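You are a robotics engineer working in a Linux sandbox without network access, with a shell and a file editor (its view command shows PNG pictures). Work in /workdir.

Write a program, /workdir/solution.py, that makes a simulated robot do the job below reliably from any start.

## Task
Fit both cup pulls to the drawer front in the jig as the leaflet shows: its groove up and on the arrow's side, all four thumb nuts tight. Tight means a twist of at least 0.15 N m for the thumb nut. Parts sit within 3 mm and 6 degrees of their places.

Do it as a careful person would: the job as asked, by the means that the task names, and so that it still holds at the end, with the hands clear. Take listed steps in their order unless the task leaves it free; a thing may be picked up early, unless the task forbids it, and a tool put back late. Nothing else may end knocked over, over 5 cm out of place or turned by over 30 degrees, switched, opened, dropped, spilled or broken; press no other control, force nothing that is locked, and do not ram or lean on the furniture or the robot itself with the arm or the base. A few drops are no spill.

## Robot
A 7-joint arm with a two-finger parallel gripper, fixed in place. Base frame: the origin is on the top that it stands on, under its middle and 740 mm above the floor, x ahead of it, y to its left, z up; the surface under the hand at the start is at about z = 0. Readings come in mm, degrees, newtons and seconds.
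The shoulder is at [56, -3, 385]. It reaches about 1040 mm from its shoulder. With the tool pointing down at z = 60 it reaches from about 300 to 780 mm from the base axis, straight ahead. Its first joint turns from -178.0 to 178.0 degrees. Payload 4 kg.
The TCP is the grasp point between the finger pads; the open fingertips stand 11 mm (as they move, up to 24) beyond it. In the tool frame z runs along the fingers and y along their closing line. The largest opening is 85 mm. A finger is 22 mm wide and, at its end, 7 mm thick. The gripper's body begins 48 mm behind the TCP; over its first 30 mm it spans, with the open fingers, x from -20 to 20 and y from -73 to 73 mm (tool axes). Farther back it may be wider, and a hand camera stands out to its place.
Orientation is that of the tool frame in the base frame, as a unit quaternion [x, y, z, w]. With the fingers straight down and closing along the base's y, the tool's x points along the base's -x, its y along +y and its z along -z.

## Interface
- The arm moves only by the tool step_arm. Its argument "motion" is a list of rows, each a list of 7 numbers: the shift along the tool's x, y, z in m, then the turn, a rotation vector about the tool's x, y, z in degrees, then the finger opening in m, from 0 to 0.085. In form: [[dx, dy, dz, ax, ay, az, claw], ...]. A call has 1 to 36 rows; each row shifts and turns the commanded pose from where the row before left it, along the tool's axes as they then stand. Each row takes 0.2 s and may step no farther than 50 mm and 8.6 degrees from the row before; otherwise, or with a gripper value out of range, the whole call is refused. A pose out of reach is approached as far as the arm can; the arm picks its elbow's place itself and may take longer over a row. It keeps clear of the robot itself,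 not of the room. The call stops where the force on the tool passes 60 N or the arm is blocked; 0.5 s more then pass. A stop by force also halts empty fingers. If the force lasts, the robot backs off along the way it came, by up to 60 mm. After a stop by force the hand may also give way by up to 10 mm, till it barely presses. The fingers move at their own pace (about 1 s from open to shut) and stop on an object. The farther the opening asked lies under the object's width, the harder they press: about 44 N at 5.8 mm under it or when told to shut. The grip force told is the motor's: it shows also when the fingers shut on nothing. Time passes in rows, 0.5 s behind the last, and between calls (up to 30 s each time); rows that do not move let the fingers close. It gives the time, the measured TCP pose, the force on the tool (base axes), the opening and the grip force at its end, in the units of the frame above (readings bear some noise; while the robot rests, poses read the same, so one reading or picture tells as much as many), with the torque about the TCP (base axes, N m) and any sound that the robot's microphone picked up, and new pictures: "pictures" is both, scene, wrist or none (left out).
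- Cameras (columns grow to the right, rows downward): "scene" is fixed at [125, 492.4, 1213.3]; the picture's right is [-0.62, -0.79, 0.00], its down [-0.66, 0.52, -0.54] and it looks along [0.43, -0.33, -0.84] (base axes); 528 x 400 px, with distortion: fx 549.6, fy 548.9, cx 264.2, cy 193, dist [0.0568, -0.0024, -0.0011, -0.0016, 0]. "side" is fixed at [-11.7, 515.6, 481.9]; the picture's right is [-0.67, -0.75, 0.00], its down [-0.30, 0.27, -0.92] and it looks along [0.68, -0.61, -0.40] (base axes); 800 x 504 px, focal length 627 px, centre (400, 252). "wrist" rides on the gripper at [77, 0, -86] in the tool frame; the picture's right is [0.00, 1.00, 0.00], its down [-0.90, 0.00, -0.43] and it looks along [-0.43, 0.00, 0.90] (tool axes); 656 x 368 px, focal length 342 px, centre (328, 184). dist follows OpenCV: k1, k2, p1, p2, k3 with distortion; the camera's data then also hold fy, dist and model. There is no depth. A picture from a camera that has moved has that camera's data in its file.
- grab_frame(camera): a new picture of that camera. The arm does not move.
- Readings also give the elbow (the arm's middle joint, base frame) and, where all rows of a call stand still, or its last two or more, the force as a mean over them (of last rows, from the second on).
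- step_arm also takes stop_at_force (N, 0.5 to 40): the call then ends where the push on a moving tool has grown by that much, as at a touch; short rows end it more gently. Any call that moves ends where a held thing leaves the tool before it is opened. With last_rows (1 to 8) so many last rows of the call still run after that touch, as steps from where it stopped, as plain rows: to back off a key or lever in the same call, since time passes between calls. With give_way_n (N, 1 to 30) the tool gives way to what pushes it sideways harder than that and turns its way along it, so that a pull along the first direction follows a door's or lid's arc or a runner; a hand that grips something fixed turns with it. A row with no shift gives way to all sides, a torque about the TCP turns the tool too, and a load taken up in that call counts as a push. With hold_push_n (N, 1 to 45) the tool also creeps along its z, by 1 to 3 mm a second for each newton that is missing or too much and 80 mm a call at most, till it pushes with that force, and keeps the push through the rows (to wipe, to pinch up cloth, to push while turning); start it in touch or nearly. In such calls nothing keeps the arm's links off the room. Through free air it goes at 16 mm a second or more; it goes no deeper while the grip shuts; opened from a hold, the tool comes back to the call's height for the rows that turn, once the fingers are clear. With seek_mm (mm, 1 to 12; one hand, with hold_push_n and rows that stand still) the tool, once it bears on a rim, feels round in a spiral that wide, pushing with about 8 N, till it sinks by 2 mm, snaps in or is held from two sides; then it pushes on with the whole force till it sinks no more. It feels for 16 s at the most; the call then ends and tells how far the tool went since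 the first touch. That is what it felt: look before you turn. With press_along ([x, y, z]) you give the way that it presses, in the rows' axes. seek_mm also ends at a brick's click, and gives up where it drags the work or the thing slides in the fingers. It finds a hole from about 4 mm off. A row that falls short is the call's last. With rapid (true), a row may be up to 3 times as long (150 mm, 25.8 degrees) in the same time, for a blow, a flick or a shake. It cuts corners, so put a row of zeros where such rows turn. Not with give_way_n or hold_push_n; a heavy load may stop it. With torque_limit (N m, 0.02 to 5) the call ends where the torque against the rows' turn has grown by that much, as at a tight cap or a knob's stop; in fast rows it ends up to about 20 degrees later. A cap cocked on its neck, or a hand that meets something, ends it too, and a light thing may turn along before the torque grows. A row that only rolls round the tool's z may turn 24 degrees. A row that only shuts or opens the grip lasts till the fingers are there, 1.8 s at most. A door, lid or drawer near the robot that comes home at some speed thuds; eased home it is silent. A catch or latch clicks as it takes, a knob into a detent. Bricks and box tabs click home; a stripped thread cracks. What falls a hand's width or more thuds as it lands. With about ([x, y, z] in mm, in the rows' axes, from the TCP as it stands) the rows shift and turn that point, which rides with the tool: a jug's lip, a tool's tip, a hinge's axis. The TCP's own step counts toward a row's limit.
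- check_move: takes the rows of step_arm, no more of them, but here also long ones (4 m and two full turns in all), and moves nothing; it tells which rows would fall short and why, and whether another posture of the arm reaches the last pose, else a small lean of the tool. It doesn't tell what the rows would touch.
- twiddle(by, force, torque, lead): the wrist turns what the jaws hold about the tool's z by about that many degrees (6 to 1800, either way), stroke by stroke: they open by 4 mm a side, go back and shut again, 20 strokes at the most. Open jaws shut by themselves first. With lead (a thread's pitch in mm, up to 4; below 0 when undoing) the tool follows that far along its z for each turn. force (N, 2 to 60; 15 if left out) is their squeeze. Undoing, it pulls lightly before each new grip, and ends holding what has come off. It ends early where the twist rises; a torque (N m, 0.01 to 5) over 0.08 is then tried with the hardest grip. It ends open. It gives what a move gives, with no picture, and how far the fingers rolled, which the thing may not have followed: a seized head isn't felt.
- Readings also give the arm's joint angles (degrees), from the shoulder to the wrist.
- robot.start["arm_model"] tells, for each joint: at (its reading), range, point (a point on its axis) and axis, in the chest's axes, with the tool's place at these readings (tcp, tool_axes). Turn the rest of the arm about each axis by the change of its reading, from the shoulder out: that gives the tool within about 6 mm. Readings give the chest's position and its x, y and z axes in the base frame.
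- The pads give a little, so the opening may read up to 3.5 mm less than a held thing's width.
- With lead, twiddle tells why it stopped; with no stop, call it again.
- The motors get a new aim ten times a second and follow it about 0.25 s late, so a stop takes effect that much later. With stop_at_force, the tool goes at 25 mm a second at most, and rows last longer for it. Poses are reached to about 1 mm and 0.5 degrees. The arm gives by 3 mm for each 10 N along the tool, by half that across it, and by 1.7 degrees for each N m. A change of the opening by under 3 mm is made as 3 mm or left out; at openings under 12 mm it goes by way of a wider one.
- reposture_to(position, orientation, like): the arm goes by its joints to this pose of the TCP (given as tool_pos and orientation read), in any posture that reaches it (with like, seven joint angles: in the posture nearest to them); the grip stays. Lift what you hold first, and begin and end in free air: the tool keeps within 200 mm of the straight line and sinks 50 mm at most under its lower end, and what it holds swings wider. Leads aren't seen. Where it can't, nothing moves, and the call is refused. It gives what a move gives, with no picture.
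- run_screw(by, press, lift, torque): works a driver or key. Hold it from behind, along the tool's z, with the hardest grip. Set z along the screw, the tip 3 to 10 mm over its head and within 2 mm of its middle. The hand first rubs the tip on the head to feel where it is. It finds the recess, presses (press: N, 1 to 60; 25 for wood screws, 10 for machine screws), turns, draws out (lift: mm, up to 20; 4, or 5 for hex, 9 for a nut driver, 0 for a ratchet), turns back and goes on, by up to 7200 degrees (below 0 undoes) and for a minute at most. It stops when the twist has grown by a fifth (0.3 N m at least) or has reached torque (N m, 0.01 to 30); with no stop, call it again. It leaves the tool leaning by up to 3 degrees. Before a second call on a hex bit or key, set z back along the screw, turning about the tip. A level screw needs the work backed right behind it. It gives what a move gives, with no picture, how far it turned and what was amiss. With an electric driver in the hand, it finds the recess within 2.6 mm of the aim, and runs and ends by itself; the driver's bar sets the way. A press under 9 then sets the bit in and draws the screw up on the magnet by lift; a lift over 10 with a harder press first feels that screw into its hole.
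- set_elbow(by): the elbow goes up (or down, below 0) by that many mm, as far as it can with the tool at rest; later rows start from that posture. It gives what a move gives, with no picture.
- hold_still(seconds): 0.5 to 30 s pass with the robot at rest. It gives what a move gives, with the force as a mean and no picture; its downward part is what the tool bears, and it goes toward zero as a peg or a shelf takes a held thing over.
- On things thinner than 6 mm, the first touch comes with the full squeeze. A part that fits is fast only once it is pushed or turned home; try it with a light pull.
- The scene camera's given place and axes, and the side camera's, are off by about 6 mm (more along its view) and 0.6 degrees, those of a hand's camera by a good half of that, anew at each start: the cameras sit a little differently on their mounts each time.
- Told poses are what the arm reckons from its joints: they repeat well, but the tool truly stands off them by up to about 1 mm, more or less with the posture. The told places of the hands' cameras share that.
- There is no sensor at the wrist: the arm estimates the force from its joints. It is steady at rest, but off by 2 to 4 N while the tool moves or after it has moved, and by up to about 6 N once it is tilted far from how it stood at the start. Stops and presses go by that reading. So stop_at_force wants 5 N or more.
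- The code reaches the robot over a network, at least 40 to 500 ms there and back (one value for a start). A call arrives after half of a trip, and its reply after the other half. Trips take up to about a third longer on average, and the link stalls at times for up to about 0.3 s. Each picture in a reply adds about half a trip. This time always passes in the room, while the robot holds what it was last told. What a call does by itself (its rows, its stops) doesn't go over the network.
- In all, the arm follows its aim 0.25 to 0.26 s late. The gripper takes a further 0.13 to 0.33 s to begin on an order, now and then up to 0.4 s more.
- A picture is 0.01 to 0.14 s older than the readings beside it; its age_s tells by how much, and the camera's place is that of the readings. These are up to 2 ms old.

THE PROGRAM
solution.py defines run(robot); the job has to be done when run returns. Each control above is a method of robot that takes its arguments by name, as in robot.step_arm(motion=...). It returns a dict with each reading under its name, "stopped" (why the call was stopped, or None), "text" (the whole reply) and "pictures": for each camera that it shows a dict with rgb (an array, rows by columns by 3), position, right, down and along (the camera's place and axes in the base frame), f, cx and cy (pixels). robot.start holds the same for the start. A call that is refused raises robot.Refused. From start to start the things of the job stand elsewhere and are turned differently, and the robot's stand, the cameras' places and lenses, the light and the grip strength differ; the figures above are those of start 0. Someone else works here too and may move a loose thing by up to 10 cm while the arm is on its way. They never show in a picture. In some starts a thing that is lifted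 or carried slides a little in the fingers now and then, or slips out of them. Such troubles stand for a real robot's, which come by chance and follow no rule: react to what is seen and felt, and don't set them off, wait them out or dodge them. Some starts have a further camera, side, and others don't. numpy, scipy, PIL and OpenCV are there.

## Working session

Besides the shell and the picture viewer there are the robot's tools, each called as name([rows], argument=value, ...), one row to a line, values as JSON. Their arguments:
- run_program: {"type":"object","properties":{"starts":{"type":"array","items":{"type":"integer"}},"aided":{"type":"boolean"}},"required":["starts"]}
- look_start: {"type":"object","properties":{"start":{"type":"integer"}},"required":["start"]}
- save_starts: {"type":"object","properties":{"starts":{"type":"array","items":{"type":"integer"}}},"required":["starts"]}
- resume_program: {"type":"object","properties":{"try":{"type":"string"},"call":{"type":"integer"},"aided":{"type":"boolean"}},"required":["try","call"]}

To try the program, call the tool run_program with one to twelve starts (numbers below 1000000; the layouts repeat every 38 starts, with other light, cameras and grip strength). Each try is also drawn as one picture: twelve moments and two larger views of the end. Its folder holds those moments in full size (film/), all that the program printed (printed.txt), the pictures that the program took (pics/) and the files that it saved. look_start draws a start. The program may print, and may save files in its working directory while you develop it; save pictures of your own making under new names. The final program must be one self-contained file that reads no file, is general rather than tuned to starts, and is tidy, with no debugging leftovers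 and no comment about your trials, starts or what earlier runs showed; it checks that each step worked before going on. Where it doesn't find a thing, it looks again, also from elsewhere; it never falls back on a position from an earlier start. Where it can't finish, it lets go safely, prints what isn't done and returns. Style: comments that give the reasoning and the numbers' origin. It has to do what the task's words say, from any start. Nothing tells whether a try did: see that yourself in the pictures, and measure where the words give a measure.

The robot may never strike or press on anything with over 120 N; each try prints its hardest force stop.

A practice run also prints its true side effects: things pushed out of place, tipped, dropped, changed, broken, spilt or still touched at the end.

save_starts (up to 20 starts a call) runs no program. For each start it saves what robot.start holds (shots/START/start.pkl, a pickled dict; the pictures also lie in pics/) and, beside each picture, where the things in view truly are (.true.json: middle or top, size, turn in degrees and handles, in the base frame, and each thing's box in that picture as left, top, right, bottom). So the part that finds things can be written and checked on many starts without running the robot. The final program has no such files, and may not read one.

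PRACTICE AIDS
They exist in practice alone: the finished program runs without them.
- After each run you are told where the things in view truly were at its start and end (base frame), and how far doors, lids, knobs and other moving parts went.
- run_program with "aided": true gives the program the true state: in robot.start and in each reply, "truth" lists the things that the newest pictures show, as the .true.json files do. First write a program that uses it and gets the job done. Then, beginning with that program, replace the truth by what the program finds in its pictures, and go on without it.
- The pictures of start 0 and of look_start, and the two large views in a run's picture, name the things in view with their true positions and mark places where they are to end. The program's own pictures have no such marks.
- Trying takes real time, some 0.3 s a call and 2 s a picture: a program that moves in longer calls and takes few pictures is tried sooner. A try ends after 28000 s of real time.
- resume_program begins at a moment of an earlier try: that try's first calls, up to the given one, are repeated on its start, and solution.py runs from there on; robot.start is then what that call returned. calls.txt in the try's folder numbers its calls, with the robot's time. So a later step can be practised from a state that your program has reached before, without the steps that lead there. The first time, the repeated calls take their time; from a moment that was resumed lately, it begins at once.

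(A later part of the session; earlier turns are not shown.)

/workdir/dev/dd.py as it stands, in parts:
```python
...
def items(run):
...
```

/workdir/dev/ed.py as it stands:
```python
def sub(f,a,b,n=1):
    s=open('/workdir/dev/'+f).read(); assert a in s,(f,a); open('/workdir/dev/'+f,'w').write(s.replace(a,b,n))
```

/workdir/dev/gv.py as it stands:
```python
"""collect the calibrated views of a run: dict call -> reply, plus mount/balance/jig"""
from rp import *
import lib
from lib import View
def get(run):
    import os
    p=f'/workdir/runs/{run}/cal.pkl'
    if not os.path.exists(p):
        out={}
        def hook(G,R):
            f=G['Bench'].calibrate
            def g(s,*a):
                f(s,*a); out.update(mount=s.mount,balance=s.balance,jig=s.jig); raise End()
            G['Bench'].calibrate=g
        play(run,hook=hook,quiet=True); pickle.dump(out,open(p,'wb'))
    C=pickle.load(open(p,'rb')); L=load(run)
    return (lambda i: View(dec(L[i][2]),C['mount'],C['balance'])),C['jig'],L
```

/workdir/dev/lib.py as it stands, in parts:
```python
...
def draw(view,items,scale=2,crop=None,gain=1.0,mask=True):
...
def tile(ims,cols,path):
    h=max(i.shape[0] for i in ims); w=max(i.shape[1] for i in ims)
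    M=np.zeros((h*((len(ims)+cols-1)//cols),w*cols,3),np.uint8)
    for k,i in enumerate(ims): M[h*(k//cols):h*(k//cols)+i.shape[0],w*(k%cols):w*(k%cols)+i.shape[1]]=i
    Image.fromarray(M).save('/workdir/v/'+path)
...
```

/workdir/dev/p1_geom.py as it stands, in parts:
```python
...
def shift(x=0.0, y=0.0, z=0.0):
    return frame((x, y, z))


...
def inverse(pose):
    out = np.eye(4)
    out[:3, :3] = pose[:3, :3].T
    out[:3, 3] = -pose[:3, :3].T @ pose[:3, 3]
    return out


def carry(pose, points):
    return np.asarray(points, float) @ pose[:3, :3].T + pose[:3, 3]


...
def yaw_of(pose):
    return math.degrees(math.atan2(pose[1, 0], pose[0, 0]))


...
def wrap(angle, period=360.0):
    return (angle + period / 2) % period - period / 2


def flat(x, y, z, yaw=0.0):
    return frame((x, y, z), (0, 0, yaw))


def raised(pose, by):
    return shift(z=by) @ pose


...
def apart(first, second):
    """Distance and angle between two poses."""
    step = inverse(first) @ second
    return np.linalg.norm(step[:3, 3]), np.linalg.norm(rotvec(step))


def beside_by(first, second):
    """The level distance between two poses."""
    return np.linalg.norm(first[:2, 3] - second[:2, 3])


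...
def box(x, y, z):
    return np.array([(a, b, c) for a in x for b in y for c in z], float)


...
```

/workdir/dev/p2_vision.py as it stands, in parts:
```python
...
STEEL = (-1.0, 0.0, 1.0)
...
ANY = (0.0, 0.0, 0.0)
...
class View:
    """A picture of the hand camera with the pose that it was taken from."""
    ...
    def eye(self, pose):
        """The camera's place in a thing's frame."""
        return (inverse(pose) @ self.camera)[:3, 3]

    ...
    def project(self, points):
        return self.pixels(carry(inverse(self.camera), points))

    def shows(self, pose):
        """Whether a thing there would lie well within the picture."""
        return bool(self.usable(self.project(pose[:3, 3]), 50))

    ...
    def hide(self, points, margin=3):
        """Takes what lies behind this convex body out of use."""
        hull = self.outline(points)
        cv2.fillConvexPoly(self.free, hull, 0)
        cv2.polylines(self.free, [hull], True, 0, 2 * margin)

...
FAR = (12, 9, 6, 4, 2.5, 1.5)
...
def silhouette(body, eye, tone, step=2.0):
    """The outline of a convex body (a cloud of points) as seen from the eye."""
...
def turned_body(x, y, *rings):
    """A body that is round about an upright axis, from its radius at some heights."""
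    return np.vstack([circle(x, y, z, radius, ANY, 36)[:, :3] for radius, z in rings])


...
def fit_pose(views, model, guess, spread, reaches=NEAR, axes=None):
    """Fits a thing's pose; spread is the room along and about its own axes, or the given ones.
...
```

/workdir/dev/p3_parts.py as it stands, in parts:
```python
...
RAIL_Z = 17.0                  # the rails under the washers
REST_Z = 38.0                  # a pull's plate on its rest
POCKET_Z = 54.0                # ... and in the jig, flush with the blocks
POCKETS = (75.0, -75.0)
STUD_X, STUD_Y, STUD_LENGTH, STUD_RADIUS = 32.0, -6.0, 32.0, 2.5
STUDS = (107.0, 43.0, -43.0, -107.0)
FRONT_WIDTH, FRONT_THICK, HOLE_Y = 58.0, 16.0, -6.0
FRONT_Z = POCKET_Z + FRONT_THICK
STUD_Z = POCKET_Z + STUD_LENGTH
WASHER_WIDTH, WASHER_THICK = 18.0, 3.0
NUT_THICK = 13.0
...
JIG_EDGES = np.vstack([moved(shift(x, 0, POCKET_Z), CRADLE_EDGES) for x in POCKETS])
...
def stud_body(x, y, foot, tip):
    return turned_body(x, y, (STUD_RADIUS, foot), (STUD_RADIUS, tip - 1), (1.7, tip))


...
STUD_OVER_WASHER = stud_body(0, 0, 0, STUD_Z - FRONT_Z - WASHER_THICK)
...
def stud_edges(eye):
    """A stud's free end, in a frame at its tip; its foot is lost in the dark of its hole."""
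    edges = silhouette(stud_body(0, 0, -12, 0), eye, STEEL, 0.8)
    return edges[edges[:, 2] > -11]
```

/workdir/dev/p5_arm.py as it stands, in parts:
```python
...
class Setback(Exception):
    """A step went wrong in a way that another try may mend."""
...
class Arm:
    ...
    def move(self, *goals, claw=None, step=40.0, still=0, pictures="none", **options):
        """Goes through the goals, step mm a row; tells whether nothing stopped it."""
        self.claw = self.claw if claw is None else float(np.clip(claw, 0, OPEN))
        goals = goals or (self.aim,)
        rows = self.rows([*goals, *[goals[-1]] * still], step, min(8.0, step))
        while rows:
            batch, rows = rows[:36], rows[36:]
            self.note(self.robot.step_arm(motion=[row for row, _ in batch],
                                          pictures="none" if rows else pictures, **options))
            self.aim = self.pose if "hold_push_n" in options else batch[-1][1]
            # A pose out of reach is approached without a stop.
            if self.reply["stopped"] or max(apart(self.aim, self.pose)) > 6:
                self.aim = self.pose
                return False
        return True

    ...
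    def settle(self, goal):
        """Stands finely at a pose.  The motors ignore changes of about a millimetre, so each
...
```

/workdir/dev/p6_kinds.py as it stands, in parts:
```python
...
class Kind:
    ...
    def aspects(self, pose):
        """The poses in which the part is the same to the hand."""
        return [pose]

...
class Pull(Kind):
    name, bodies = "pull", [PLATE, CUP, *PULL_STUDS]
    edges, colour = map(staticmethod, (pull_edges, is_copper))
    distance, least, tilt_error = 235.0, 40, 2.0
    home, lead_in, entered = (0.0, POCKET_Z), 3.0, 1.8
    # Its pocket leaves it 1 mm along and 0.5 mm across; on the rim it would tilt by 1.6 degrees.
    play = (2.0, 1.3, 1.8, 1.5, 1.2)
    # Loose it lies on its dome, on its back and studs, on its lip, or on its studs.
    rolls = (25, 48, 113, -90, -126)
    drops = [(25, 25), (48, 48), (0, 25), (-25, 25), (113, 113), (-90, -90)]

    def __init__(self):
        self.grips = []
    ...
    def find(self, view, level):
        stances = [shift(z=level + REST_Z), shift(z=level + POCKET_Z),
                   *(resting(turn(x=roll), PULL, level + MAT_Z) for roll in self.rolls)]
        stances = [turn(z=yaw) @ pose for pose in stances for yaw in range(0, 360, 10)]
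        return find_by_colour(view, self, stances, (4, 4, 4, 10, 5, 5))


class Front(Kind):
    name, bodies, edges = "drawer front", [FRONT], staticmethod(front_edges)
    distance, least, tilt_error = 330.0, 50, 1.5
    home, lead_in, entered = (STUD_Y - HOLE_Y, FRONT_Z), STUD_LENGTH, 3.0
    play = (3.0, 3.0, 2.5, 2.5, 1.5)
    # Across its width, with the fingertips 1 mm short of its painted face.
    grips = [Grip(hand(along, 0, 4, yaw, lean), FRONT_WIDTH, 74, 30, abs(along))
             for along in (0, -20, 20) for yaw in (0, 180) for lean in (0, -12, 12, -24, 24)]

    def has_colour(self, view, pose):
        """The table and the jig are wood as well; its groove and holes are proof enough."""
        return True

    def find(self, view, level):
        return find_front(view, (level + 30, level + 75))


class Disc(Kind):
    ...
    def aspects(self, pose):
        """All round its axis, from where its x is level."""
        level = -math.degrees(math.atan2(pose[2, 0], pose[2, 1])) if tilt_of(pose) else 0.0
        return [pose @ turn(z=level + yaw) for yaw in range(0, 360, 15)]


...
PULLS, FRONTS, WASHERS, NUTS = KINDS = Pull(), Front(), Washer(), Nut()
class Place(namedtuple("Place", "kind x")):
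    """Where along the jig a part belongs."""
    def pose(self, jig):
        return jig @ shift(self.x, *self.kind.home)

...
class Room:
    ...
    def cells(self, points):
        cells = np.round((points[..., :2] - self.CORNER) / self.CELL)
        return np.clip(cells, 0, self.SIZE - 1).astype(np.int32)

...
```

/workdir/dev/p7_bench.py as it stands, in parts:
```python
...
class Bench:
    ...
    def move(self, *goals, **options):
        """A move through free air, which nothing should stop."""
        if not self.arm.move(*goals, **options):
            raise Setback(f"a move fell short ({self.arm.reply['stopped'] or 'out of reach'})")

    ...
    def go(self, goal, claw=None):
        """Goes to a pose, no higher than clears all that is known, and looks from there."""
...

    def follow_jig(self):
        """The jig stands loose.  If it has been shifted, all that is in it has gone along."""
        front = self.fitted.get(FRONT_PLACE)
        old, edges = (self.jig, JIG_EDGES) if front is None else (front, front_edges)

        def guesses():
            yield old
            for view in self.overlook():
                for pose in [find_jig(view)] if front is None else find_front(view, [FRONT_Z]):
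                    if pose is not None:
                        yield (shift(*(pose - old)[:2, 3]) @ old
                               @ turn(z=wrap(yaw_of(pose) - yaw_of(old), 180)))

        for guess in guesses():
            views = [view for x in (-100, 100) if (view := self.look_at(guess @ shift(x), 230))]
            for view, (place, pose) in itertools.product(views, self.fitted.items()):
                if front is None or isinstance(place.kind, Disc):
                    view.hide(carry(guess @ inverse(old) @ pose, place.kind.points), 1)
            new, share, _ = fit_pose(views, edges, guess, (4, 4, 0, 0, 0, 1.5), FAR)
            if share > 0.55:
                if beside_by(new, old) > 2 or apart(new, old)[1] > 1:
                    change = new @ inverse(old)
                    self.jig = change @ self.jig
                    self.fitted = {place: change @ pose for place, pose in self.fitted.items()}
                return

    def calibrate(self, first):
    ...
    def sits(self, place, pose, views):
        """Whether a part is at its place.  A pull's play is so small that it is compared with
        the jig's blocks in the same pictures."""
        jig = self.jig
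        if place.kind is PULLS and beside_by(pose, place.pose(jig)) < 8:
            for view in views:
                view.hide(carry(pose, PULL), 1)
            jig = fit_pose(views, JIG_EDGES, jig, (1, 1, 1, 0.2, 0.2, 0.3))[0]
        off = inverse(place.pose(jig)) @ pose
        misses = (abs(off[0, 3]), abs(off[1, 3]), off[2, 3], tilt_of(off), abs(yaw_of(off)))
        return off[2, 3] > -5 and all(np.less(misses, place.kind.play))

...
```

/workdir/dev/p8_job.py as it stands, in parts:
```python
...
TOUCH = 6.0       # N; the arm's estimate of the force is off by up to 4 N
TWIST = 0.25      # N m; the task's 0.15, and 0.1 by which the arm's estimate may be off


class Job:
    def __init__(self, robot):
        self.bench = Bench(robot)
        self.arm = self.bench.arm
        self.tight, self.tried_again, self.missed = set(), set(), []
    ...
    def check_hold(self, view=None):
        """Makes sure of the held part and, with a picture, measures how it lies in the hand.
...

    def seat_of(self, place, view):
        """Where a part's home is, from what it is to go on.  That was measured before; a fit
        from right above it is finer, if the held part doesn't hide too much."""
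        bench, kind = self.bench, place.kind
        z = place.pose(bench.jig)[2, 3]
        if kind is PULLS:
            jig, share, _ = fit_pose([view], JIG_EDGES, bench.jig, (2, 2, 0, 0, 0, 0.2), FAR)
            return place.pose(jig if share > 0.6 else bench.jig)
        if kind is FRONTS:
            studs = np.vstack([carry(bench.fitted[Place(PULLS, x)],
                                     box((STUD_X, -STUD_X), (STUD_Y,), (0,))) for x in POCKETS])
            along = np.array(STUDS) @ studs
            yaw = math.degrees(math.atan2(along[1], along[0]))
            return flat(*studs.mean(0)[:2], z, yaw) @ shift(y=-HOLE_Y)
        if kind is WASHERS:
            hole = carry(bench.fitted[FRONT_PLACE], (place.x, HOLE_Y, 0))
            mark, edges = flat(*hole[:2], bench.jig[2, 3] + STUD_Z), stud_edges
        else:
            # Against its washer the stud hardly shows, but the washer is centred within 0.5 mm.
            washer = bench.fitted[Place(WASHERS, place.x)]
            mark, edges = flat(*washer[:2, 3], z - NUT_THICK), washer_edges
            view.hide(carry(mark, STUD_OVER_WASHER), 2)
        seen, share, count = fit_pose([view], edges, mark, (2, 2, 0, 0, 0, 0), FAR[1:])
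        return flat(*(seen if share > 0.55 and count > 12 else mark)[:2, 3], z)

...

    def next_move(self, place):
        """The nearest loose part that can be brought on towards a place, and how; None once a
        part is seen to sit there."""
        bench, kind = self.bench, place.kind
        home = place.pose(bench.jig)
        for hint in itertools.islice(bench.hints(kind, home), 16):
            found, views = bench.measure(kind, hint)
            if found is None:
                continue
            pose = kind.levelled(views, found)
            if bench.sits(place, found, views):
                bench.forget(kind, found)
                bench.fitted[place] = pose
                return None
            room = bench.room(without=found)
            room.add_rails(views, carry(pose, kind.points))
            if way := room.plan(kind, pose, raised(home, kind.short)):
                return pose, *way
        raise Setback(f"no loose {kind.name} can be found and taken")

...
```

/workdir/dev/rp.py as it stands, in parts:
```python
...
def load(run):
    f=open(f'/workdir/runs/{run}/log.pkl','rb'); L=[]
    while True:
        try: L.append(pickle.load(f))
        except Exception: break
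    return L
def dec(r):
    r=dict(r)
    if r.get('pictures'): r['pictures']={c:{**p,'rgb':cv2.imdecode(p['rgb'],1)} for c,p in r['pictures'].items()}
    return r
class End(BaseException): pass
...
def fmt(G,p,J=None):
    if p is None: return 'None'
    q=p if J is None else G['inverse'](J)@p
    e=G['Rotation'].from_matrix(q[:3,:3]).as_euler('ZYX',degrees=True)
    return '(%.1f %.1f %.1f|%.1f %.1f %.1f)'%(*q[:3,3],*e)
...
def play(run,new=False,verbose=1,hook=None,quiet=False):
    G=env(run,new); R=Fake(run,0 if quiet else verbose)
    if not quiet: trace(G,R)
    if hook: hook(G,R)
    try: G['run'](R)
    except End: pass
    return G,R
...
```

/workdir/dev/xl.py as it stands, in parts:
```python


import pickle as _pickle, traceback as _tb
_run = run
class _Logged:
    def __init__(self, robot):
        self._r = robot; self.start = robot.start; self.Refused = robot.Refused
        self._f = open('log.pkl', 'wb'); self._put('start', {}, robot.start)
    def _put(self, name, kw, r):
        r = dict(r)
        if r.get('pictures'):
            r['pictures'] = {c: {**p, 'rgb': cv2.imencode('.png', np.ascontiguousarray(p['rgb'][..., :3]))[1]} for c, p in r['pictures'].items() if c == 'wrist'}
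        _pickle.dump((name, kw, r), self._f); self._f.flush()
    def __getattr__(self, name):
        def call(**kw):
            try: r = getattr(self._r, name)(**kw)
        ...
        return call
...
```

```bash
cd /workdir/dev; python rp.py 020_start0 2>&1 | grep -v "^   #" | head -75 | cut -c1-170
```

```text
#9 jig (650.6 -40.5 -0.0|-0.2 -0.0 -0.0) mount (0.5 2.8 0.7|-0.0 -0.1 -0.2) [0.9 0.9 1.2]
  pull [[265, 66, 40], [291, -36, 26]]
  drawer front [[0, -104, 35]]
  washer [[-236, -17, 17], [-296, -71, 19], [-235, -71, 20], [-296, -16, 19]]
  thumb nut [[-236, 54, 20], [-235, 115, 21], [-295, 113, 23], [-295, 55, 22]]
#15 measure pull (915.6 24.9 39.6|-0.2 -0.0 -0.6) true [915.  25.  41.] y180.0 t0
#19  took lean 25 roll 2 w 41.6 cost 0 off (-0.6 -0.0 -0.1|0.0 0.0 0.0)
#21  seat (0.2 -0.2 -0.0|-0.1 0.0 0.0)
#27  in (-4.1 -4.2 1.6|-0.8 -1.1 0.0)
#32 measure pull (722.1 -44.7 54.5|-0.5 -0.5 0.0) true [721. -44.  57.] y179.0 t0
#32  sits False (-3.5 -3.9 0.5|-0.3 -0.5 0.0)
#36  took lean 0 roll -3 w 41.6 cost 0 off (0.1 0.0 0.6|0.0 0.0 0.0)
#38  SLID (-1.8 0.2 -0.9|0.7 -0.9 0.4)
#38  seat (-0.4 -3.9 0.0|-0.1 -0.0 0.0)
#44  in (-7.5 -4.1 1.4|-1.2 1.6 0.2)
#49 measure pull (719.8 -44.7 54.7|-0.2 -0.4 -1.3) true [720. -44.  57.] y179.0 t0
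#49  sits False (-5.8 -3.9 0.7|0.0 -0.4 -1.3)
#53  took lean 0 roll -3 w 41.6 cost 0 off (-0.1 -0.0 0.1|0.0 0.0 0.0)
#55  SLID (-0.2 0.0 -0.4|0.4 1.7 0.4)
#55  seat (-2.7 -0.4 0.0|-0.0 -0.0 -0.0)
#64  SLID (-1.3 0.2 0.3|0.1 0.9 0.5)
#64  seat (-2.5 -0.1 0.0|-0.1 -0.0 -0.0)
#73  seat (1.1 -3.7 -0.0|-0.1 0.0 0.0)
Setback: the pull at +75 mm along the jig doesn't go in.
#83  SLID (0.9 -0.0 -0.4|-0.1 1.1 0.0)
#88 jig (648.5 -43.3 -0.0|-0.5 -0.0 -0.0)
#91 measure pull (758.5 61.1 28.4|-1.1 -4.4 23.6) true [759.  60.  32.] y179.0 t28
Setback: the pull isn't seen where it was.
#95 jig (648.5 -43.3 -0.0|-0.5 -0.0 -0.0)
#98 measure pull (758.6 61.2 28.4|-1.1 -4.1 23.0) true [759.  60.  32.] y179.0 t28
#102  took lean 23 roll -86 w 68.4 cost 40 off (0.3 0.0 0.0|0.0 0.0 0.0)
#104  seat (-0.3 0.0 0.0|-0.2 -0.0 -0.0)
#106  in (0.1 0.3 0.9|-0.1 -0.4 -0.2)
#111 measure pull (723.5 -43.5 54.7|-0.4 -0.4 -1.5) true [723. -43.  57.] y179.0 t0
#111  sits True (-0.0 0.5 0.7|0.1 -0.4 -1.5)
#113 measure pull (942.3 -77.3 27.9|76.8 -0.8 47.5) true [944. -77.  30.] y-103.0 t49
#113  plan ('park', '(-110.0 112.0 30.8|180.0 0.0 48.0)')
#117  took lean 42 roll 8 w 68.8 cost 62 off (-0.1 0.0 -0.1|0.0 0.0 0.0)
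#125 measure pull (539.5 68.3 28.1|178.5 0.3 51.9) true [539.  71.  30.] y-1.0 t52
#129  took lean 22 roll -78 w 68.8 cost 40 off (-0.3 0.0 -0.7|0.0 0.0 0.0)
#131  seat (0.8 -0.1 0.0|-0.2 0.0 0.0)
#137  in (-3.6 2.8 1.3|-3.6 0.8 0.5)
#142 measure pull (570.4 -39.6 54.8|-1.6 -0.9 -0.2) true [569. -39.  57.] y178.0 t0
#142  sits True (-3.2 3.0 0.9|-1.1 -0.8 -0.2)
#144 measure drawer front (651.0 -143.6 35.3|-0.2 -0.0 -0.2) true [ 650. -143.   27.] y-180.0 t0
#148  took lean 0 roll -13 w 58.0 cost 0 off (0.2 0.0 0.2|0.0 0.0 0.0)
#150  seat (-1.5 1.6 0.0|-0.9 0.0 0.0)
#154  in (-4.1 1.9 1.1|-1.2 2.0 0.3)
#159 measure drawer front (644.2 -41.2 70.7|-1.8 -0.1 -0.7) true [644. -41.  63.] y178.0 t0
#159  sits False (-4.4 2.1 0.7|-1.3 -0.1 -0.7)
#163  took lean 0 roll -2 w 58.0 cost 0 off (-0.1 0.0 0.3|0.0 0.0 0.0)
#165  seat (-1.5 1.6 0.0|-0.9 0.0 0.0)
#169  in (-4.2 1.9 1.2|-0.9 0.3 -0.0)
#174 measure drawer front (643.9 -41.5 70.7|-1.4 -0.1 -0.6) true [644. -41.  63.] y179.0 t0
#174  sits False (-4.6 1.8 0.7|-0.9 -0.1 -0.6)
#178  took lean 0 roll -3 w 58.0 cost 0 off (0.5 0.0 -0.2|0.0 0.0 0.0)
#180  seat (-1.5 1.6 0.0|-0.9 0.0 0.0)
#186  in (-1.6 0.4 1.0|-0.8 -1.0 0.1)
#191 measure drawer front (646.4 -42.9 70.8|-1.4 -0.0 -0.5) true [646. -42.  63.] y179.0 t0
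#191  sits True (-2.1 0.3 0.9|-0.9 -0.0 -0.5)
#193 measure washer (415.8 -55.8 19.9|-0.1 -2.0 -0.1) true [415. -55.  19.] y180.0 t0
#197  took lean 0 roll -14 w 18.0 cost 0 off (0.0 0.0 -0.2|0.0 0.0 0.0)
#198  seat (-2.9 0.1 0.0|0.5 0.0 0.0)
#200  in (-3.1 0.1 4.1|90.4 -0.0 -0.1)
#205 measure washer (752.7 -49.4 74.8|89.6 3.9 -3.4) true [752. -49.  72.] y175.0 t0
#205  sits True (-2.8 0.8 1.8|90.1 3.9 -3.4)
#207 measure washer (415.8 -110.7 19.9|-0.1 -1.4 -3.6) true [ 415. -110.   19.] y-180.0 t0
#211  took lean 0 roll -17 w 18.0 cost 0 off (-0.3 -0.0 -0.2|0.0 0.0 0.0)
#212  seat (-2.7 0.8 0.0|0.5 0.0 0.0)
#217  in (-2.6 0.8 4.7|90.2 -0.0 0.0)
#222 measure washer (689.0 -48.0 74.9|89.4 4.5 -2.9) true [689. -47.  72.] y-180.0 t0
#222  sits True (-2.5 1.7 2.0|89.9 4.5 -2.9)
#226 measure washer None 
#228 measure washer (355.7 -55.6 20.4|-0.1 -0.8 0.6) true [355. -55.  19.] y-180.0 t0
#232  took lean 0 roll -11 w 18.0 cost 15 off (0.1 0.0 -0.1|0.0 0.0 0.0)
```

```bash
cd /workdir/dev; (python rp.py 020_start15 > /tmp/t15 2>&1; python rp.py 020_start3 > /tmp/t3 2>&1; python rp.py 020_start7 > /tmp/t7 2>&1 ) & (python rp.py 020_start10 > /tmp/t10 2>&1; python rp.py 020_start13 > /tmp/t13 2>&1;  python rp.py 020_start16 > /tmp/t16 2>&1); wait; grep -v "^   #" /tmp/t15 | grep -v "measure" | cut -c1-120 | head -60
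```

```text
#9 jig (650.3 -89.8 -0.1|-0.1 -0.0 -0.0) mount (0.9 -2.9 -2.8|-0.0 0.0 -0.2) [1.  0.9 1.1]
  pull [[265, -50, 39], [265, 66, 36]]
  drawer front [[0, -104, 34]]
  washer [[-236, -16, 18], [-296, -16, 19], [-295, -71, 19], [-236, -71, 19]]
  thumb nut [[-236, 55, 21], [-312, 100, 23], [-236, 115, 21], [-295, 54, 23]]
#20  took lean 30 roll -9 w 41.6 cost 0 off (-0.3 0.0 1.0|0.0 0.0 0.0)
#22  SLID (0.9 -0.0 0.0|0.0 -0.8 -0.0)
#22  seat (-0.1 0.3 -0.0|0.0 0.0 -0.0)
#24  in (0.1 0.3 1.6|0.1 0.2 0.1)
#29  sits True (0.6 0.1 0.6|-0.0 0.3 -0.4)
#35  took lean 25 roll -1 w 41.6 cost 0 off (-0.6 -0.0 0.1|0.0 0.0 0.0)
#37  seat (0.0 0.0 -0.0|-0.0 -0.0 -0.0)
#39  in (0.1 -0.1 1.4|0.1 -0.1 -0.1)
#44  sits True (0.3 -0.1 0.3|0.3 0.2 -0.7)
#50  took lean 0 roll -18 w 58.0 cost 0 off (0.2 0.0 0.9|0.0 0.0 0.0)
#52  seat (0.5 0.0 -0.0|0.1 0.0 0.0)
#57  in (1.6 -0.5 1.6|-0.0 0.0 0.0)
#62  sits True (1.7 -0.5 1.2|-0.0 -0.0 -0.0)
#68  took lean 0 roll -9 w 17.6 cost 0 off (-0.2 0.0 0.1|0.0 0.0 0.0)
#69  seat (0.9 0.1 -0.0|0.1 0.0 0.0)
#74  in (1.0 0.4 4.0|75.2 -0.0 -0.1)
#79  sits True (1.2 -0.3 2.7|-0.2 -6.9 1.6)
#85  took lean 0 roll -24 w 18.0 cost 0 off (0.6 -0.0 0.4|0.0 0.0 0.0)
#86  seat (1.6 -0.3 -0.0|0.1 0.0 0.0)
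#92  in (-1.5 -0.8 4.2|75.4 -0.2 -1.2)
#97  sits True (-1.1 -0.8 2.8|75.7 -3.7 -5.3)
#105  plan None
#109  sits False (-2.1 -14.0 -66.2|0.1 0.6 -1.1)
#109  plan None
#119  plan None
#125  plan None
#127  plan None
#137  took lean 0 roll -10 w 17.6 cost 15 off (-0.1 0.0 0.3|0.0 0.0 0.0)
#138  seat (1.1 -0.5 -0.0|0.1 0.0 0.0)
#142  in (-0.7 -0.6 2.6|75.1 -0.4 -0.7)
#147  sits True (-1.5 -1.1 2.5|75.4 -3.3 -10.6)
#157  took lean 0 roll -28 w 18.0 cost 0 off (0.0 -0.0 0.3|0.0 0.0 0.0)
#158  seat (0.4 -0.9 -0.0|0.1 0.0 0.0)
#163  in (-0.1 -1.2 3.9|75.0 0.1 0.2)
#168  sits True (0.2 -0.6 1.0|75.0 2.5 -0.5)
#174  took lean 0 roll -5 w 22.0 cost 0 off (-0.3 0.0 0.3|0.0 0.0 0.0)
#176  seat (-2.4 -0.5 0.0|0.1 0.0 0.0)
#178  in (-0.8 -0.3 6.0|75.0 -0.3 -0.2)
#183  sits True (-1.0 -0.7 5.0|0.0 -0.7 0.4)
#195  sits True (-0.7 -0.6 0.1|-0.2 -1.3 0.5)
#201  took lean 0 roll 4 w 22.0 cost 0 off (0.2 0.0 -0.6|0.0 0.0 0.0)
#203  seat (-1.7 0.2 0.0|0.1 0.0 0.0)
#206  in (-0.7 0.1 6.2|75.2 0.1 -0.1)
#211  sits True (-1.2 -0.2 5.0|75.4 -1.5 -0.1)
#223  sits True (-0.4 -0.1 0.2|75.5 0.8 1.5)
#229  took lean 0 roll -1 w 22.0 cost 0 off (0.1 0.0 -0.3|0.0 0.0 0.0)
#231  seat (-2.2 -0.2 0.0|0.1 0.0 0.0)
#237  in (-0.6 -0.5 5.7|75.0 0.1 -0.3)
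#242  sits True (-0.9 -0.6 5.5|-0.2 0.3 -0.2)
#254  sits True (-0.9 -0.7 0.4|-0.1 1.4 0.6)
#260  took lean 0 roll 2 w 21.6 cost 0 off (0.3 -0.0 -0.2|0.0 0.0 0.0)
#262  seat (-2.4 -0.2 0.0|0.1 0.0 0.0)
#267  in (-1.3 -0.4 5.5|74.8 -0.1 -0.2)
#272  sits True (-1.0 -0.2 5.4|-0.4 0.1 -0.3)
#284  sits True (-1.0 -0.1 0.8|0.1 0.1 -1.1)
```

```bash
cd /workdir/dev; cat > st.py <<'E'
from rp import *
from lib import draw,tile
ims=[]
def hook(G,R):
    f=G['Job'].seat_of; fp=G['fit_pose']
    def g(s,place,view):
        rec=[]
        def fp2(views,model,*a,**k):
            o=fp(views,model,*a,**k); rec.append((model,a[0],o)); return o
        G['fit_pose']=fp2; out=f(s,place,view); G['fit_pose']=fp
        if isinstance(place.kind,G['Disc']):
            model,mark,(seen,share,count)=rec[0]
            u,v=view.project(mark[:3,3]).astype(int)
            print(R.i,place.kind.name,'mark',fmt(G,mark,place.pose(s.bench.jig)),'seen',fmt(G,seen,place.pose(s.bench.jig)),'%.2f %d'%(share,count))
            ims.append(draw(view,[(seen,model)],4,(u-32,v-40,u+32,v+32),1.3))
            if len(ims)>=int(sys.argv[2]): raise End()
        return out
    G['Job'].seat_of=g
play(sys.argv[1],hook=hook,quiet=True)
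tile(ims,4,'a.png')
E
python st.py 020_start15 8
```

```text
69 washer mark (1.7 -0.6 13.0|0.1 0.0 0.0) seen (0.9 0.1 13.0|0.1 0.0 0.0) 1.00 35
86 washer mark (1.7 -0.5 13.0|0.1 0.0 0.0) seen (1.6 -0.3 13.0|0.1 0.0 0.0) 0.94 33
138 washer mark (1.7 -0.4 13.0|0.1 0.0 0.0) seen (1.1 -0.5 13.0|0.1 0.0 0.0) 1.00 35
158 washer mark (1.7 -0.4 13.0|0.1 0.0 0.0) seen (0.4 -0.9 13.0|0.1 0.0 0.0) 0.80 28
176 thumb nut mark (1.4 -0.2 -13.0|0.1 0.0 0.0) seen (-2.4 -0.5 -13.0|0.1 0.0 0.0) 0.64 27
203 thumb nut mark (-0.9 -0.7 -13.0|0.1 0.0 0.0) seen (-1.7 0.2 -13.0|0.1 0.0 0.0) 0.72 26
231 thumb nut mark (-1.5 -1.1 -13.0|0.1 0.0 0.0) seen (-2.2 -0.2 -13.0|0.1 0.0 0.0) 0.78 28
262 thumb nut mark (0.1 -0.6 -13.0|0.1 0.0 0.0) seen (-2.4 -0.2 -13.0|0.1 0.0 0.0) 0.71 27
```

View /workdir/v/a.png

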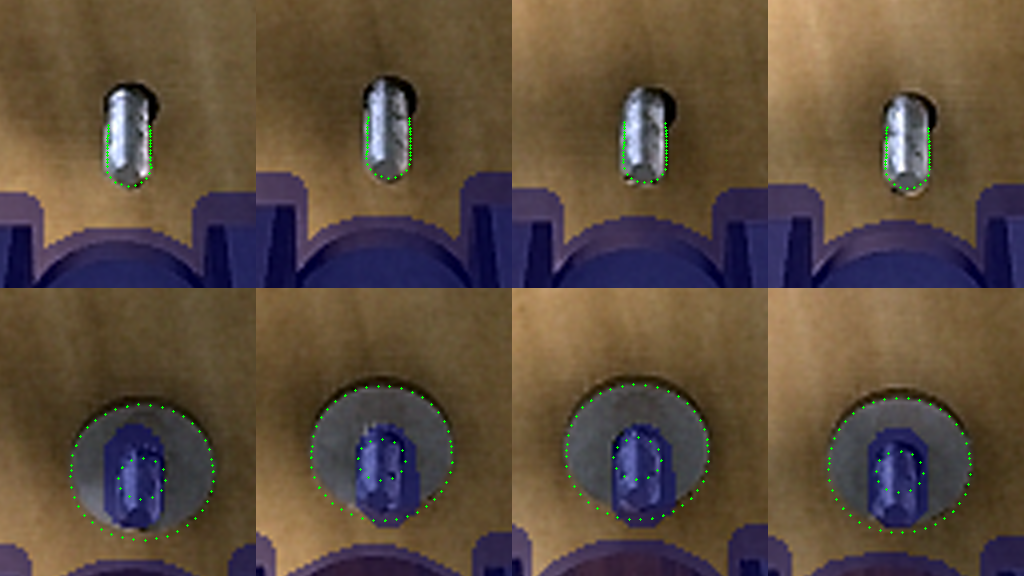

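```bash
cd /workdir/dev; cat > st2.py <<'E'
# collect seat views (washer+nut) of runs into a pickle
from rp import *
out=[]
def hook(G,R):
    f=G['Job'].seat_of
    def g(s,place,view):
        o=f(s,place,view)
        b=s.bench
        out.append(dict(run=run,i=R.i,kind=place.kind.name,x=place.x,seat=o,jig=b.jig,free=view.free.copy(),mount=b.mount,balance=b.balance,held=b.held.tool,fitted={(p.kind.name,p.x):q for p,q in b.fitted.items()}))
        return o
    G['Job'].seat_of=g
for run in sys.argv[2:]: play(run,hook=hook,quiet=True)
pickle.dump(out,open(sys.argv[1],'wb'))
E
(python st2.py /tmp/seatA.pkl 020_start15 020_start3 020_start7 >/dev/null & python st2.py /tmp/seatB.pkl 020_start13 020_start16 020_start10 > /dev/null; wait)
cat > st3.py <<'E'
from lib import *
import gv,pickle
from rp import load,dec
S=pickle.load(open('/tmp/seatA.pkl','rb'))+pickle.load(open('/tmp/seatB.pkl','rb'))
_L={}
def view_of(s,i=None):
    if s['run'] not in _L: _L[s['run']]=load(s['run'])
    return View(dec(_L[s['run']][i or s['i']][2]),s['mount'],s['balance'])
if __name__=='__main__':
    ims=[]
    for kind in ('washer','thumb nut'):
        for run in sorted({s['run'] for s in S}):
            s=[s for s in S if s['run']==run and s['kind']==kind][1]; v=view_of(s)
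            u,y=v.project(np.array([*s['seat'][:2,3],80])).astype(int)
            ims.append(draw(v,[],5,(u-24,y-34,u+24,y+20),1.3,mask=False))
    tile(ims,6,'a.png')
E
python st3.py
```

```text
(no output)
```

View /workdir/v/a.png

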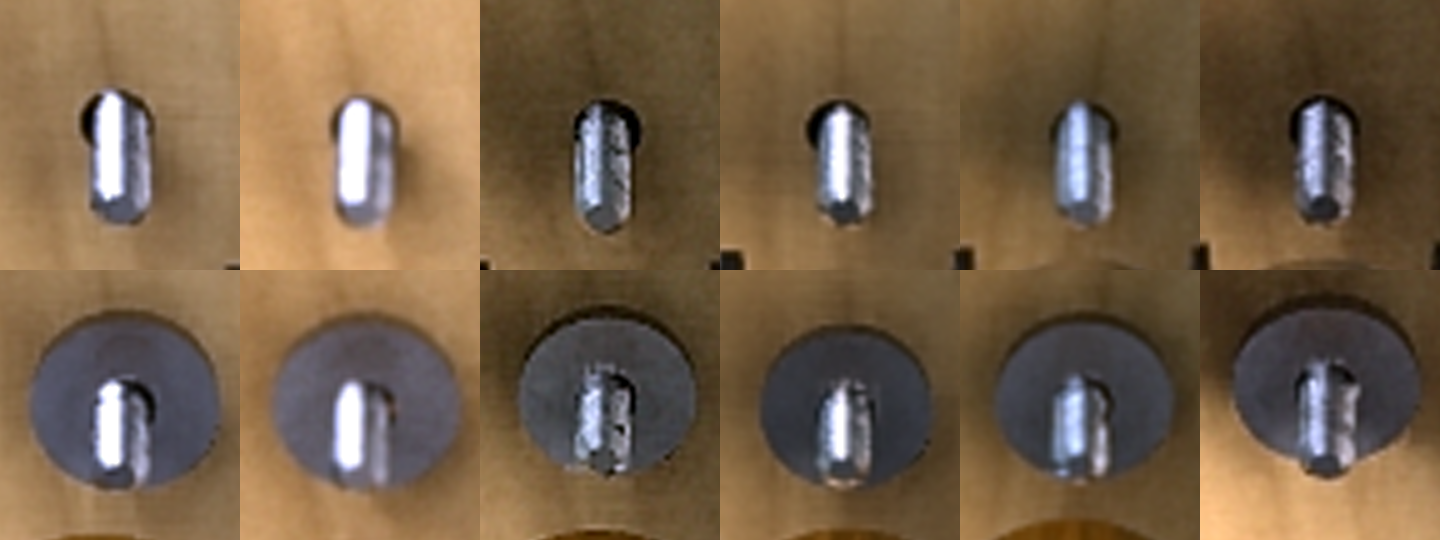

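```bash
cd /workdir/dev; cat > st4.py <<'E'
from st3 import *
def sides(eye):
    e=silhouette(stud_body(0,0,-12,0),eye,STEEL,0.8); return e[(np.abs(e[:,5])>0.9)]
def var(tipr,cham,tone):
    def f(eye):
        b=turned_body(0,0,(2.5,-12),(2.5,-cham),(tipr,0))
        e=silhouette(b,eye,STEEL,0.8); e=e[e[:,2]>-11]; e[np.abs(e[:,5])<0.9,6:]=tone; return e
    return f
res={}
for s in S:
    if s['kind']!='washer' or s['x']==107: continue
    v=view_of(s); L=_L[s['run']]
    fr=s['fitted'][('drawer front',0.0)]; mark=flat(*s['seat'][:2,3],fr[2,3]+16)
    vs=[view_of(s,i) for i in range(s['i']-14,s['i']) if L[i][2].get('pictures')]
    vs=[w for w in vs if w.shows(mark) and np.linalg.norm(w.eye(mark))<260]
    az=[math.degrees(math.atan2(*w.eye(mark)[1::-1])) for w in vs+[v]]
    if len(vs)<1 or max(abs(wrap(a-az[-1],180)) for a in az)<25: continue
    ref,sh,c=fit_pose(vs+[v],sides,mark,(2,2,0,0,0,0),FAR[1:])
    row=[]
    for name,m in (('now',stud_edges),('any',var(1.7,1,ANY)),('hue',var(1.7,1,(-1.3,0,1.0))),('hue2',var(1.7,1,(-1.6,0.4,1.0))),('r1.2',var(1.2,1.5,STEEL))):
        p=fit_pose([v],m,mark,(2,2,0,0,0,0),FAR[1:])[0]; d=(p-ref)[:2,3]; res.setdefault(name,[]).append(d); row.append('%.1f'%d[0])
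    d=carry(fr,(s['x'],-6,0))[:2]-ref[:2,3]; res.setdefault('hole',[]).append(d)
    d=(s['seat']-ref)[:2,3]; res.setdefault('used',[]).append(d)
    print(s['run'],s['x'],len(vs),'%.2f'%sh,'frz %.1f'%fr[2,3],row)
for k,d in res.items(): print(k,np.mean(d,0),np.std(d,0))
E
python st4.py
```

```text
Traceback (most recent call last):
  File "/workdir/dev/st4.py", line 12, in <module>
    v=view_of(s); L=_L[s['run']]
                    ^^
NameError: name '_L' is not defined
```

```bash
cd /workdir/dev; sed -i 's/^from st3 import \*/from st3 import *\nfrom st3 import _L/' st4.py; python st4.py
```

```text
020_start15 -43.0 1 1.00 frz 71.1 ['1.0', '2.9', '1.0', '1.0', '0.7']
020_start7 -107.0 4 0.65 frz 71.0 ['1.5', '3.2', '1.3', '1.5', '1.3']
020_start16 43.0 1 0.82 frz 71.1 ['0.8', '3.2', '0.7', '0.7', '0.5']
020_start16 -43.0 1 0.78 frz 71.1 ['-0.3', '2.0', '-0.2', '-0.3', '-0.6']
020_start16 -107.0 2 0.85 frz 71.1 ['0.2', '3.2', '0.0', '0.0', '0.0']
020_start10 -107.0 1 0.79 frz 71.1 ['1.2', '3.4', '1.1', '1.1', '0.9']
now [ 0.7 -0.2] [0.6 0.2]
any [ 3.  -0.6] [0.5 0.7]
hue [ 0.7 -0.2] [0.6 0.2]
hue2 [ 0.7 -0.2] [0.6 0.2]
r1.2 [ 0.5 -0.2] [0.6 0.2]
hole [1.  0.1] [0.3 0.6]
used [ 0.2 -0.2] [0.6 0.2]
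```

```bash
cd /workdir/dev; sed -n '/#97 /,/#137/p' /tmp/t15 | cut -c1-150 | head -30; cat > pl.py <<'E'
from rp import *
from lib import draw,tile
ims=[]
def hook(G,R):
    f=G['Room'].add_rails; p=G['Room'].plan; st={}
    def g(s,views,part):
        st['views']=views; return f(s,views,part)
    def q(s,kind,pose,home):
        o=p(s,kind,pose,home)
        if (o is None or o[1].cost>0) and kind.name=='washer':
            c,r=s.cells(pose[:3,3]); h=s.height[r-25:r+25,c-25:c+25]
            print(R.i,fmt(G,pose),o and o[1].cost)
            ims.append(cv2.resize(cv2.applyColorMap(np.uint8(np.clip(h*8,0,255)),cv2.COLORMAP_JET),(240,240),interpolation=0))
            for v in st['views']:
                u,y=v.project(pose[:3,3]).astype(int); ims.append(draw(v,[(pose,kind.edges)],2,(u-60,max(y-60,0),u+60,y+60),1.3))
            if len(ims)>=3*int(sys.argv[2]): raise End()
        return o
    G['Room'].add_rails=g; G['Room'].plan=q
play(sys.argv[1],hook=hook,quiet=True)
tile(ims,6,'a.png')
E
python pl.py 020_start15 6
```

```text
#97 measure washer (692.1 -96.7 75.7|75.6 -3.7 -5.3) true [692. -97.  72.] y167.0 t0
#97  sits True (-1.1 -0.8 2.8|75.7 -3.7 -5.3)
#101 measure washer None 
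#105 measure washer (562.3 -120.0 31.8|0.1 1.4 0.7) true [692. -97.  72.] y167.0 t0
#105  plan None
#109 measure washer (605.2 -109.7 6.8|0.0 0.6 -1.1) true [692. -97.  72.] y167.0 t0
#109  sits False (-2.1 -14.0 -66.2|0.1 0.6 -1.1)
#109  plan None
#113 measure washer None 
#117 measure washer None 
#119 measure washer (687.3 -105.4 -1.9|-0.1 0.5 0.2) true [692. -97.  72.] y167.0 t0
#119  plan None
#123 measure washer None 
#125 measure washer (556.9 -111.2 19.9|-0.1 -0.1 1.3) true [692. -97.  72.] y167.0 t0
#125  plan None
#127 measure washer (551.2 -112.8 25.0|-0.1 0.8 0.3) true [692. -97.  72.] y167.0 t0
#127  plan None
#131 measure washer None 
#133 measure washer (355.3 -105.1 20.4|0.1 -0.7 -1.4) true [ 355. -105.   19.] y-180.0 t0
#137  took lean 0 roll -10 w 17.6 cost 15 off (-0.1 0.0 0.3|0.0 0.0 0.0)
105 (562.2 -120.0 31.9|0.1 0.0 0.0) None
109 (605.2 -109.7 6.8|0.0 0.0 0.0) None
119 (687.4 -105.4 -1.7|-0.1 0.0 0.0) None
125 (557.0 -111.3 20.1|-0.1 -0.0 0.0) None
127 (551.1 -113.2 25.3|-0.1 0.0 0.0) None
133 (355.3 -105.1 20.4|0.2 0.0 -0.0) 15
```

View /workdir/v/a.png

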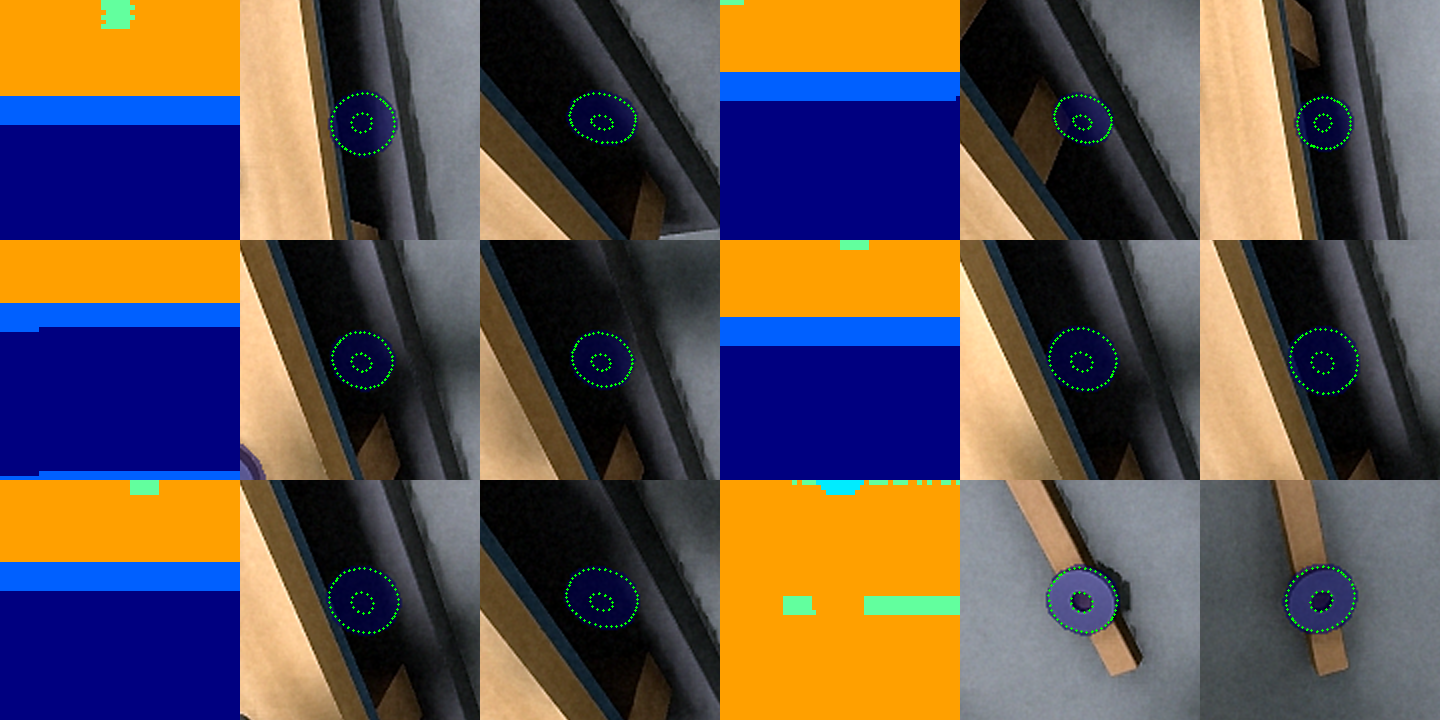

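```bash
cd /workdir/dev; cat > ws.py <<'E'
"""dataset of washer measure pairs"""
from rp import *
out=[]
def hook(G,R):
    f=G['Bench'].look_closely; m=G['Bench'].measure; cur=[]
    def g(s,part,*a):
        o=f(s,part,*a); cur.append(R.i); return o
    def h(s,kind,hint):
        cur.clear(); o=m(s,kind,hint)
        if kind.name=='washer' and len(cur)>1:
            T=[t['centre'] for i in cur for t in R.L[i][2].get('truth',[]) if 'washer' in t['name'] and np.linalg.norm(t['centre'][:2]-hint[:2,3])<15]
            out.append(dict(run=run,idx=list(cur),hint=hint,found=o[0],true=T[0] if T else None,mount=s.mount,balance=s.balance,jig=s.jig))
        return o
    G['Bench'].look_closely=g; G['Bench'].measure=h
    def stop(*a): raise End()
    G['Job'].twist=stop
for run in sys.argv[2:]: play(run,hook=hook,quiet=True)
pickle.dump(out,open(sys.argv[1],'wb'))
E
(python ws.py /tmp/wA.pkl 020_start15 020_start3 020_start7 020_start13 020_start16 020_start0 >/dev/null & python ws.py /tmp/wB.pkl 020_start31 020_start10 > /dev/null; wait); python - <<'E'
import pickle,numpy as np,collections
W=pickle.load(open('/tmp/wA.pkl','rb'))+pickle.load(open('/tmp/wB.pkl','rb'))
print(collections.Counter((w['run'][4:],w['true'] is not None,w['found'] is not None) for w in W))
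E
```

```text
Still running in the background as job /tmp/bash_jobs.1000/d9827cf8273d (pid 5364).
```

```bash
cd /workdir/dev; cat > ed1.py <<'E'
from ed import sub
sub('p3_parts.py','''REST_Z = 38.0                  # a pull's plate on its rest
POCKET_Z = 54.0                # ... and in the jig, flush with the blocks
''','''REST_Z = 38.0                  # the tops of a pull's rest
POCKET_Z = 54.0                # ... and of the jig's blocks
PLATE_Z = 54.5                 # a pull's plate stands a little proud of them
''')
sub('p3_parts.py','FRONT_Z = POCKET_Z +','FRONT_Z = PLATE_Z +')
sub('p3_parts.py','STUD_Z = POCKET_Z +','STUD_Z = PLATE_Z +')
sub('p6_kinds.py','(0.0, POCKET_Z), 3.0, 1.8','(0.0, PLATE_Z), 3.0, 1.5')
sub('p6_kinds.py','shift(z=level + POCKET_Z)','shift(z=level + PLATE_Z)')
sub('p6_kinds.py','''    play = (3.0, 3.0, 2.5, 2.5, 1.5)''','''    # It only comes that low with all four studs through it.
    play = (10.0, 10.0, 2.5, 2.5, 4.0)''')
sub('p3_parts.py','''    """A stud's free end, in a frame at its tip; its foot is lost in the dark of its hole."""
    edges = silhouette(stud_body(0, 0, -12, 0), eye, STEEL, 0.8)
    return edges[edges[:, 2] > -11]
''','''    """A stud's sides, in a frame at its tip.  Its ends are lost in gleam and dark."""
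    edges = silhouette(stud_body(0, 0, -12, 0), eye, STEEL, 0.8)
    return edges[np.abs(edges[:, 5]) > 0.9]
''')
sub('p5_arm.py','self.aim = self.pose if "hold_push_n" in options else batch[-1][1]','self.aim = batch[-1][1]')
s=open('p8_job.py').read()
a=s.index('    def seat_of('); b=s.index('    def next_move(')
s=s[:a]+'''    def seat_of(self, place, views):
        """Where a part's home is, from what it is to go on.  That was measured before; a fit
        from right above it is finer, if the held part doesn't hide too much."""
        bench, kind = self.bench, place.kind
        z = place.pose(bench.jig)[2, 3]
        if kind is PULLS:
            jig, share, _ = fit_pose(views, JIG_EDGES, bench.jig, (2, 2, 0.5, 0, 0, 0.2), FAR)
            return place.pose(jig if share > 0.6 else bench.jig)
        if kind is FRONTS:
            studs = np.vstack([carry(bench.fitted[Place(PULLS, x)],
                                     box((STUD_X, -STUD_X), (STUD_Y,), (0,))) for x in POCKETS])
            along = np.array(STUDS) @ studs
            yaw = math.degrees(math.atan2(along[1], along[0]))
            return flat(*studs.mean(0)[:2], z, yaw) @ shift(y=-HOLE_Y)
        if kind is WASHERS:
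            hole = carry(bench.fitted[FRONT_PLACE], (place.x, HOLE_Y, 0))
            mark, edges = flat(*hole[:2], bench.jig[2, 3] + STUD_Z), stud_edges
        else:
            # Against its washer the stud hardly shows, but the washer is centred within 0.5 mm.
            washer = bench.fitted[Place(WASHERS, place.x)]
            mark, edges = flat(*washer[:2, 3], z - NUT_THICK), washer_edges
            for view in views:
                view.hide(carry(mark, STUD_OVER_WASHER), 2)
        seen, share, count = fit_pose(views, edges, mark, (2, 2, 0.5, 0, 0, 0), FAR[1:])
        return flat(*(seen if share > 0.55 and count > 24 else mark)[:2, 3], z)

    def rub(self, tool):
        """Rubs the held part about on what it has caught on, 2 mm (about 6 N) into the arm's
        give; tells whether it has sunk.  The strokes are short and each is checked, since
        the jig slides at about that force, and would be dragged along once the part is in."""
        arm = self.arm
        depth = arm.pose[2, 3] - 2 - tool[2, 3]
        for strokes in STROKES:
            arm.move(*(shift(x, y, depth) @ tool for x, y in strokes), step=1.5)
            self.check_hold()
            if arm.pose[2, 3] - tool[2, 3] < depth + 0.7:
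                return True
        return False

    def push_home(self, kind, tool):
        """Lowers the held part till it is in, or has caught for good; tells which."""
        arm = self.arm
        while True:
            arm.move(raised(tool, -kind.press), step=2, stop_at_force=TOUCH)
            self.check_hold()
            if arm.pose[2, 3] - tool[2, 3] < kind.entered:
                return True
            if not self.rub(tool):
                return False
            # Its seat has now guided it to the right place.
            tool = shift(*(arm.pose - tool)[:2, 3]) @ tool

    def insert(self, place, end):
        bench, arm, kind = self.bench, self.arm, place.kind
        caught = kind.lead_in - kind.short
        for _ in range(3):
            # High enough for the camera to see the seat past the part, and from two sides.
            views = []
            for aside in (60, 0):
                views.append(bench.go(raised(end @ bench.held.tool, caught + 25) @ shift(y=aside)))
                self.check_hold(views[-1])
            seat = raised(self.seat_of(place, views), kind.short)
            end = min(kind.aspects(seat), key=lambda aspect: apart(aspect, end)[1])
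            tool = end @ bench.held.tool
            if not arm.settle(raised(tool, caught + 4)):
                raise Setback(f"the way to {place} is barred")
            if self.push_home(kind, tool):
                return
            bench.move(raised(arm.pose, 10), step=4)
        raise Setback(f"{place} doesn't go in")

'''+s[b:]
open('p8_job.py','w').write(s)
sub('p8_job.py','''may be off

''','''may be off

# Points that cover a disc of 3.2 mm evenly (a sunflower's pattern), to be run through in twos.
STROKES = np.array([(0.9 + 0.1 * k) * np.array((math.sin(2.4 * k), math.cos(2.4 * k)))
                    for k in range(24)]).reshape(-1, 2, 2)

''')
sub('p7_bench.py','''            if share > 0.55:
                if beside_by(new, old) > 2 or apart(new, old)[1] > 1:
                    change = new @ inverse(old)
                    self.jig = change @ self.jig
                    self.fitted = {place: change @ pose for place, pose in self.fitted.items()}
                return
''','''            if share > 0.55:
                return self.shift_jig(old, new)
''')
sub('p7_bench.py','''    def follow_jig(self):
        """The jig stands loose.  If it has been shifted, all that is in it has gone along."""
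''','''    def shift_jig(self, old, new):
        """The jig stands loose.  If it is seen to have shifted by more than a fit may err, all
        that is in it has gone along."""
        if beside_by(new, old) > 1.5 or apart(new, old)[1] > 0.7:
            change = flat(*new[:2, 3], 0, yaw_of(new)) @ inverse(flat(*old[:2, 3], 0, yaw_of(old)))
            self.jig = change @ self.jig
            self.fitted = {place: change @ pose for place, pose in self.fitted.items()}

    def follow_jig(self):
        """Looks whether the jig is still in its place, and else seeks it from above."""
''')
sub('p7_bench.py','''            jig = fit_pose(views, JIG_EDGES, jig, (1, 1, 1, 0.2, 0.2, 0.3))[0]
''','''            seen, share, _ = fit_pose(views, JIG_EDGES, jig, (2, 2, 1, 0.2, 0.2, 0.5), FAR)
            if share > 0.55:
                self.shift_jig(jig, seen)
                jig = seen
''')
E
python ed1.py; ./mk.sh xl.py
```

```text
(no output)
```

```bash
ls -la /tmp/wA.pkl /tmp/wB.pkl; ps aux | grep ws.py | head -3; cat /tmp/bash_jobs.1000/d9827cf8273d/std*
```

```text
-rw-r--r-- 1 agent agent 25276 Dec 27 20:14 /tmp/wA.pkl
agent     5647  0.0  0.0   4320  2660 ?        S    20:21   0:00 grep ws.py
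ls: cannot access '/tmp/wB.pkl': No such file or directory
```

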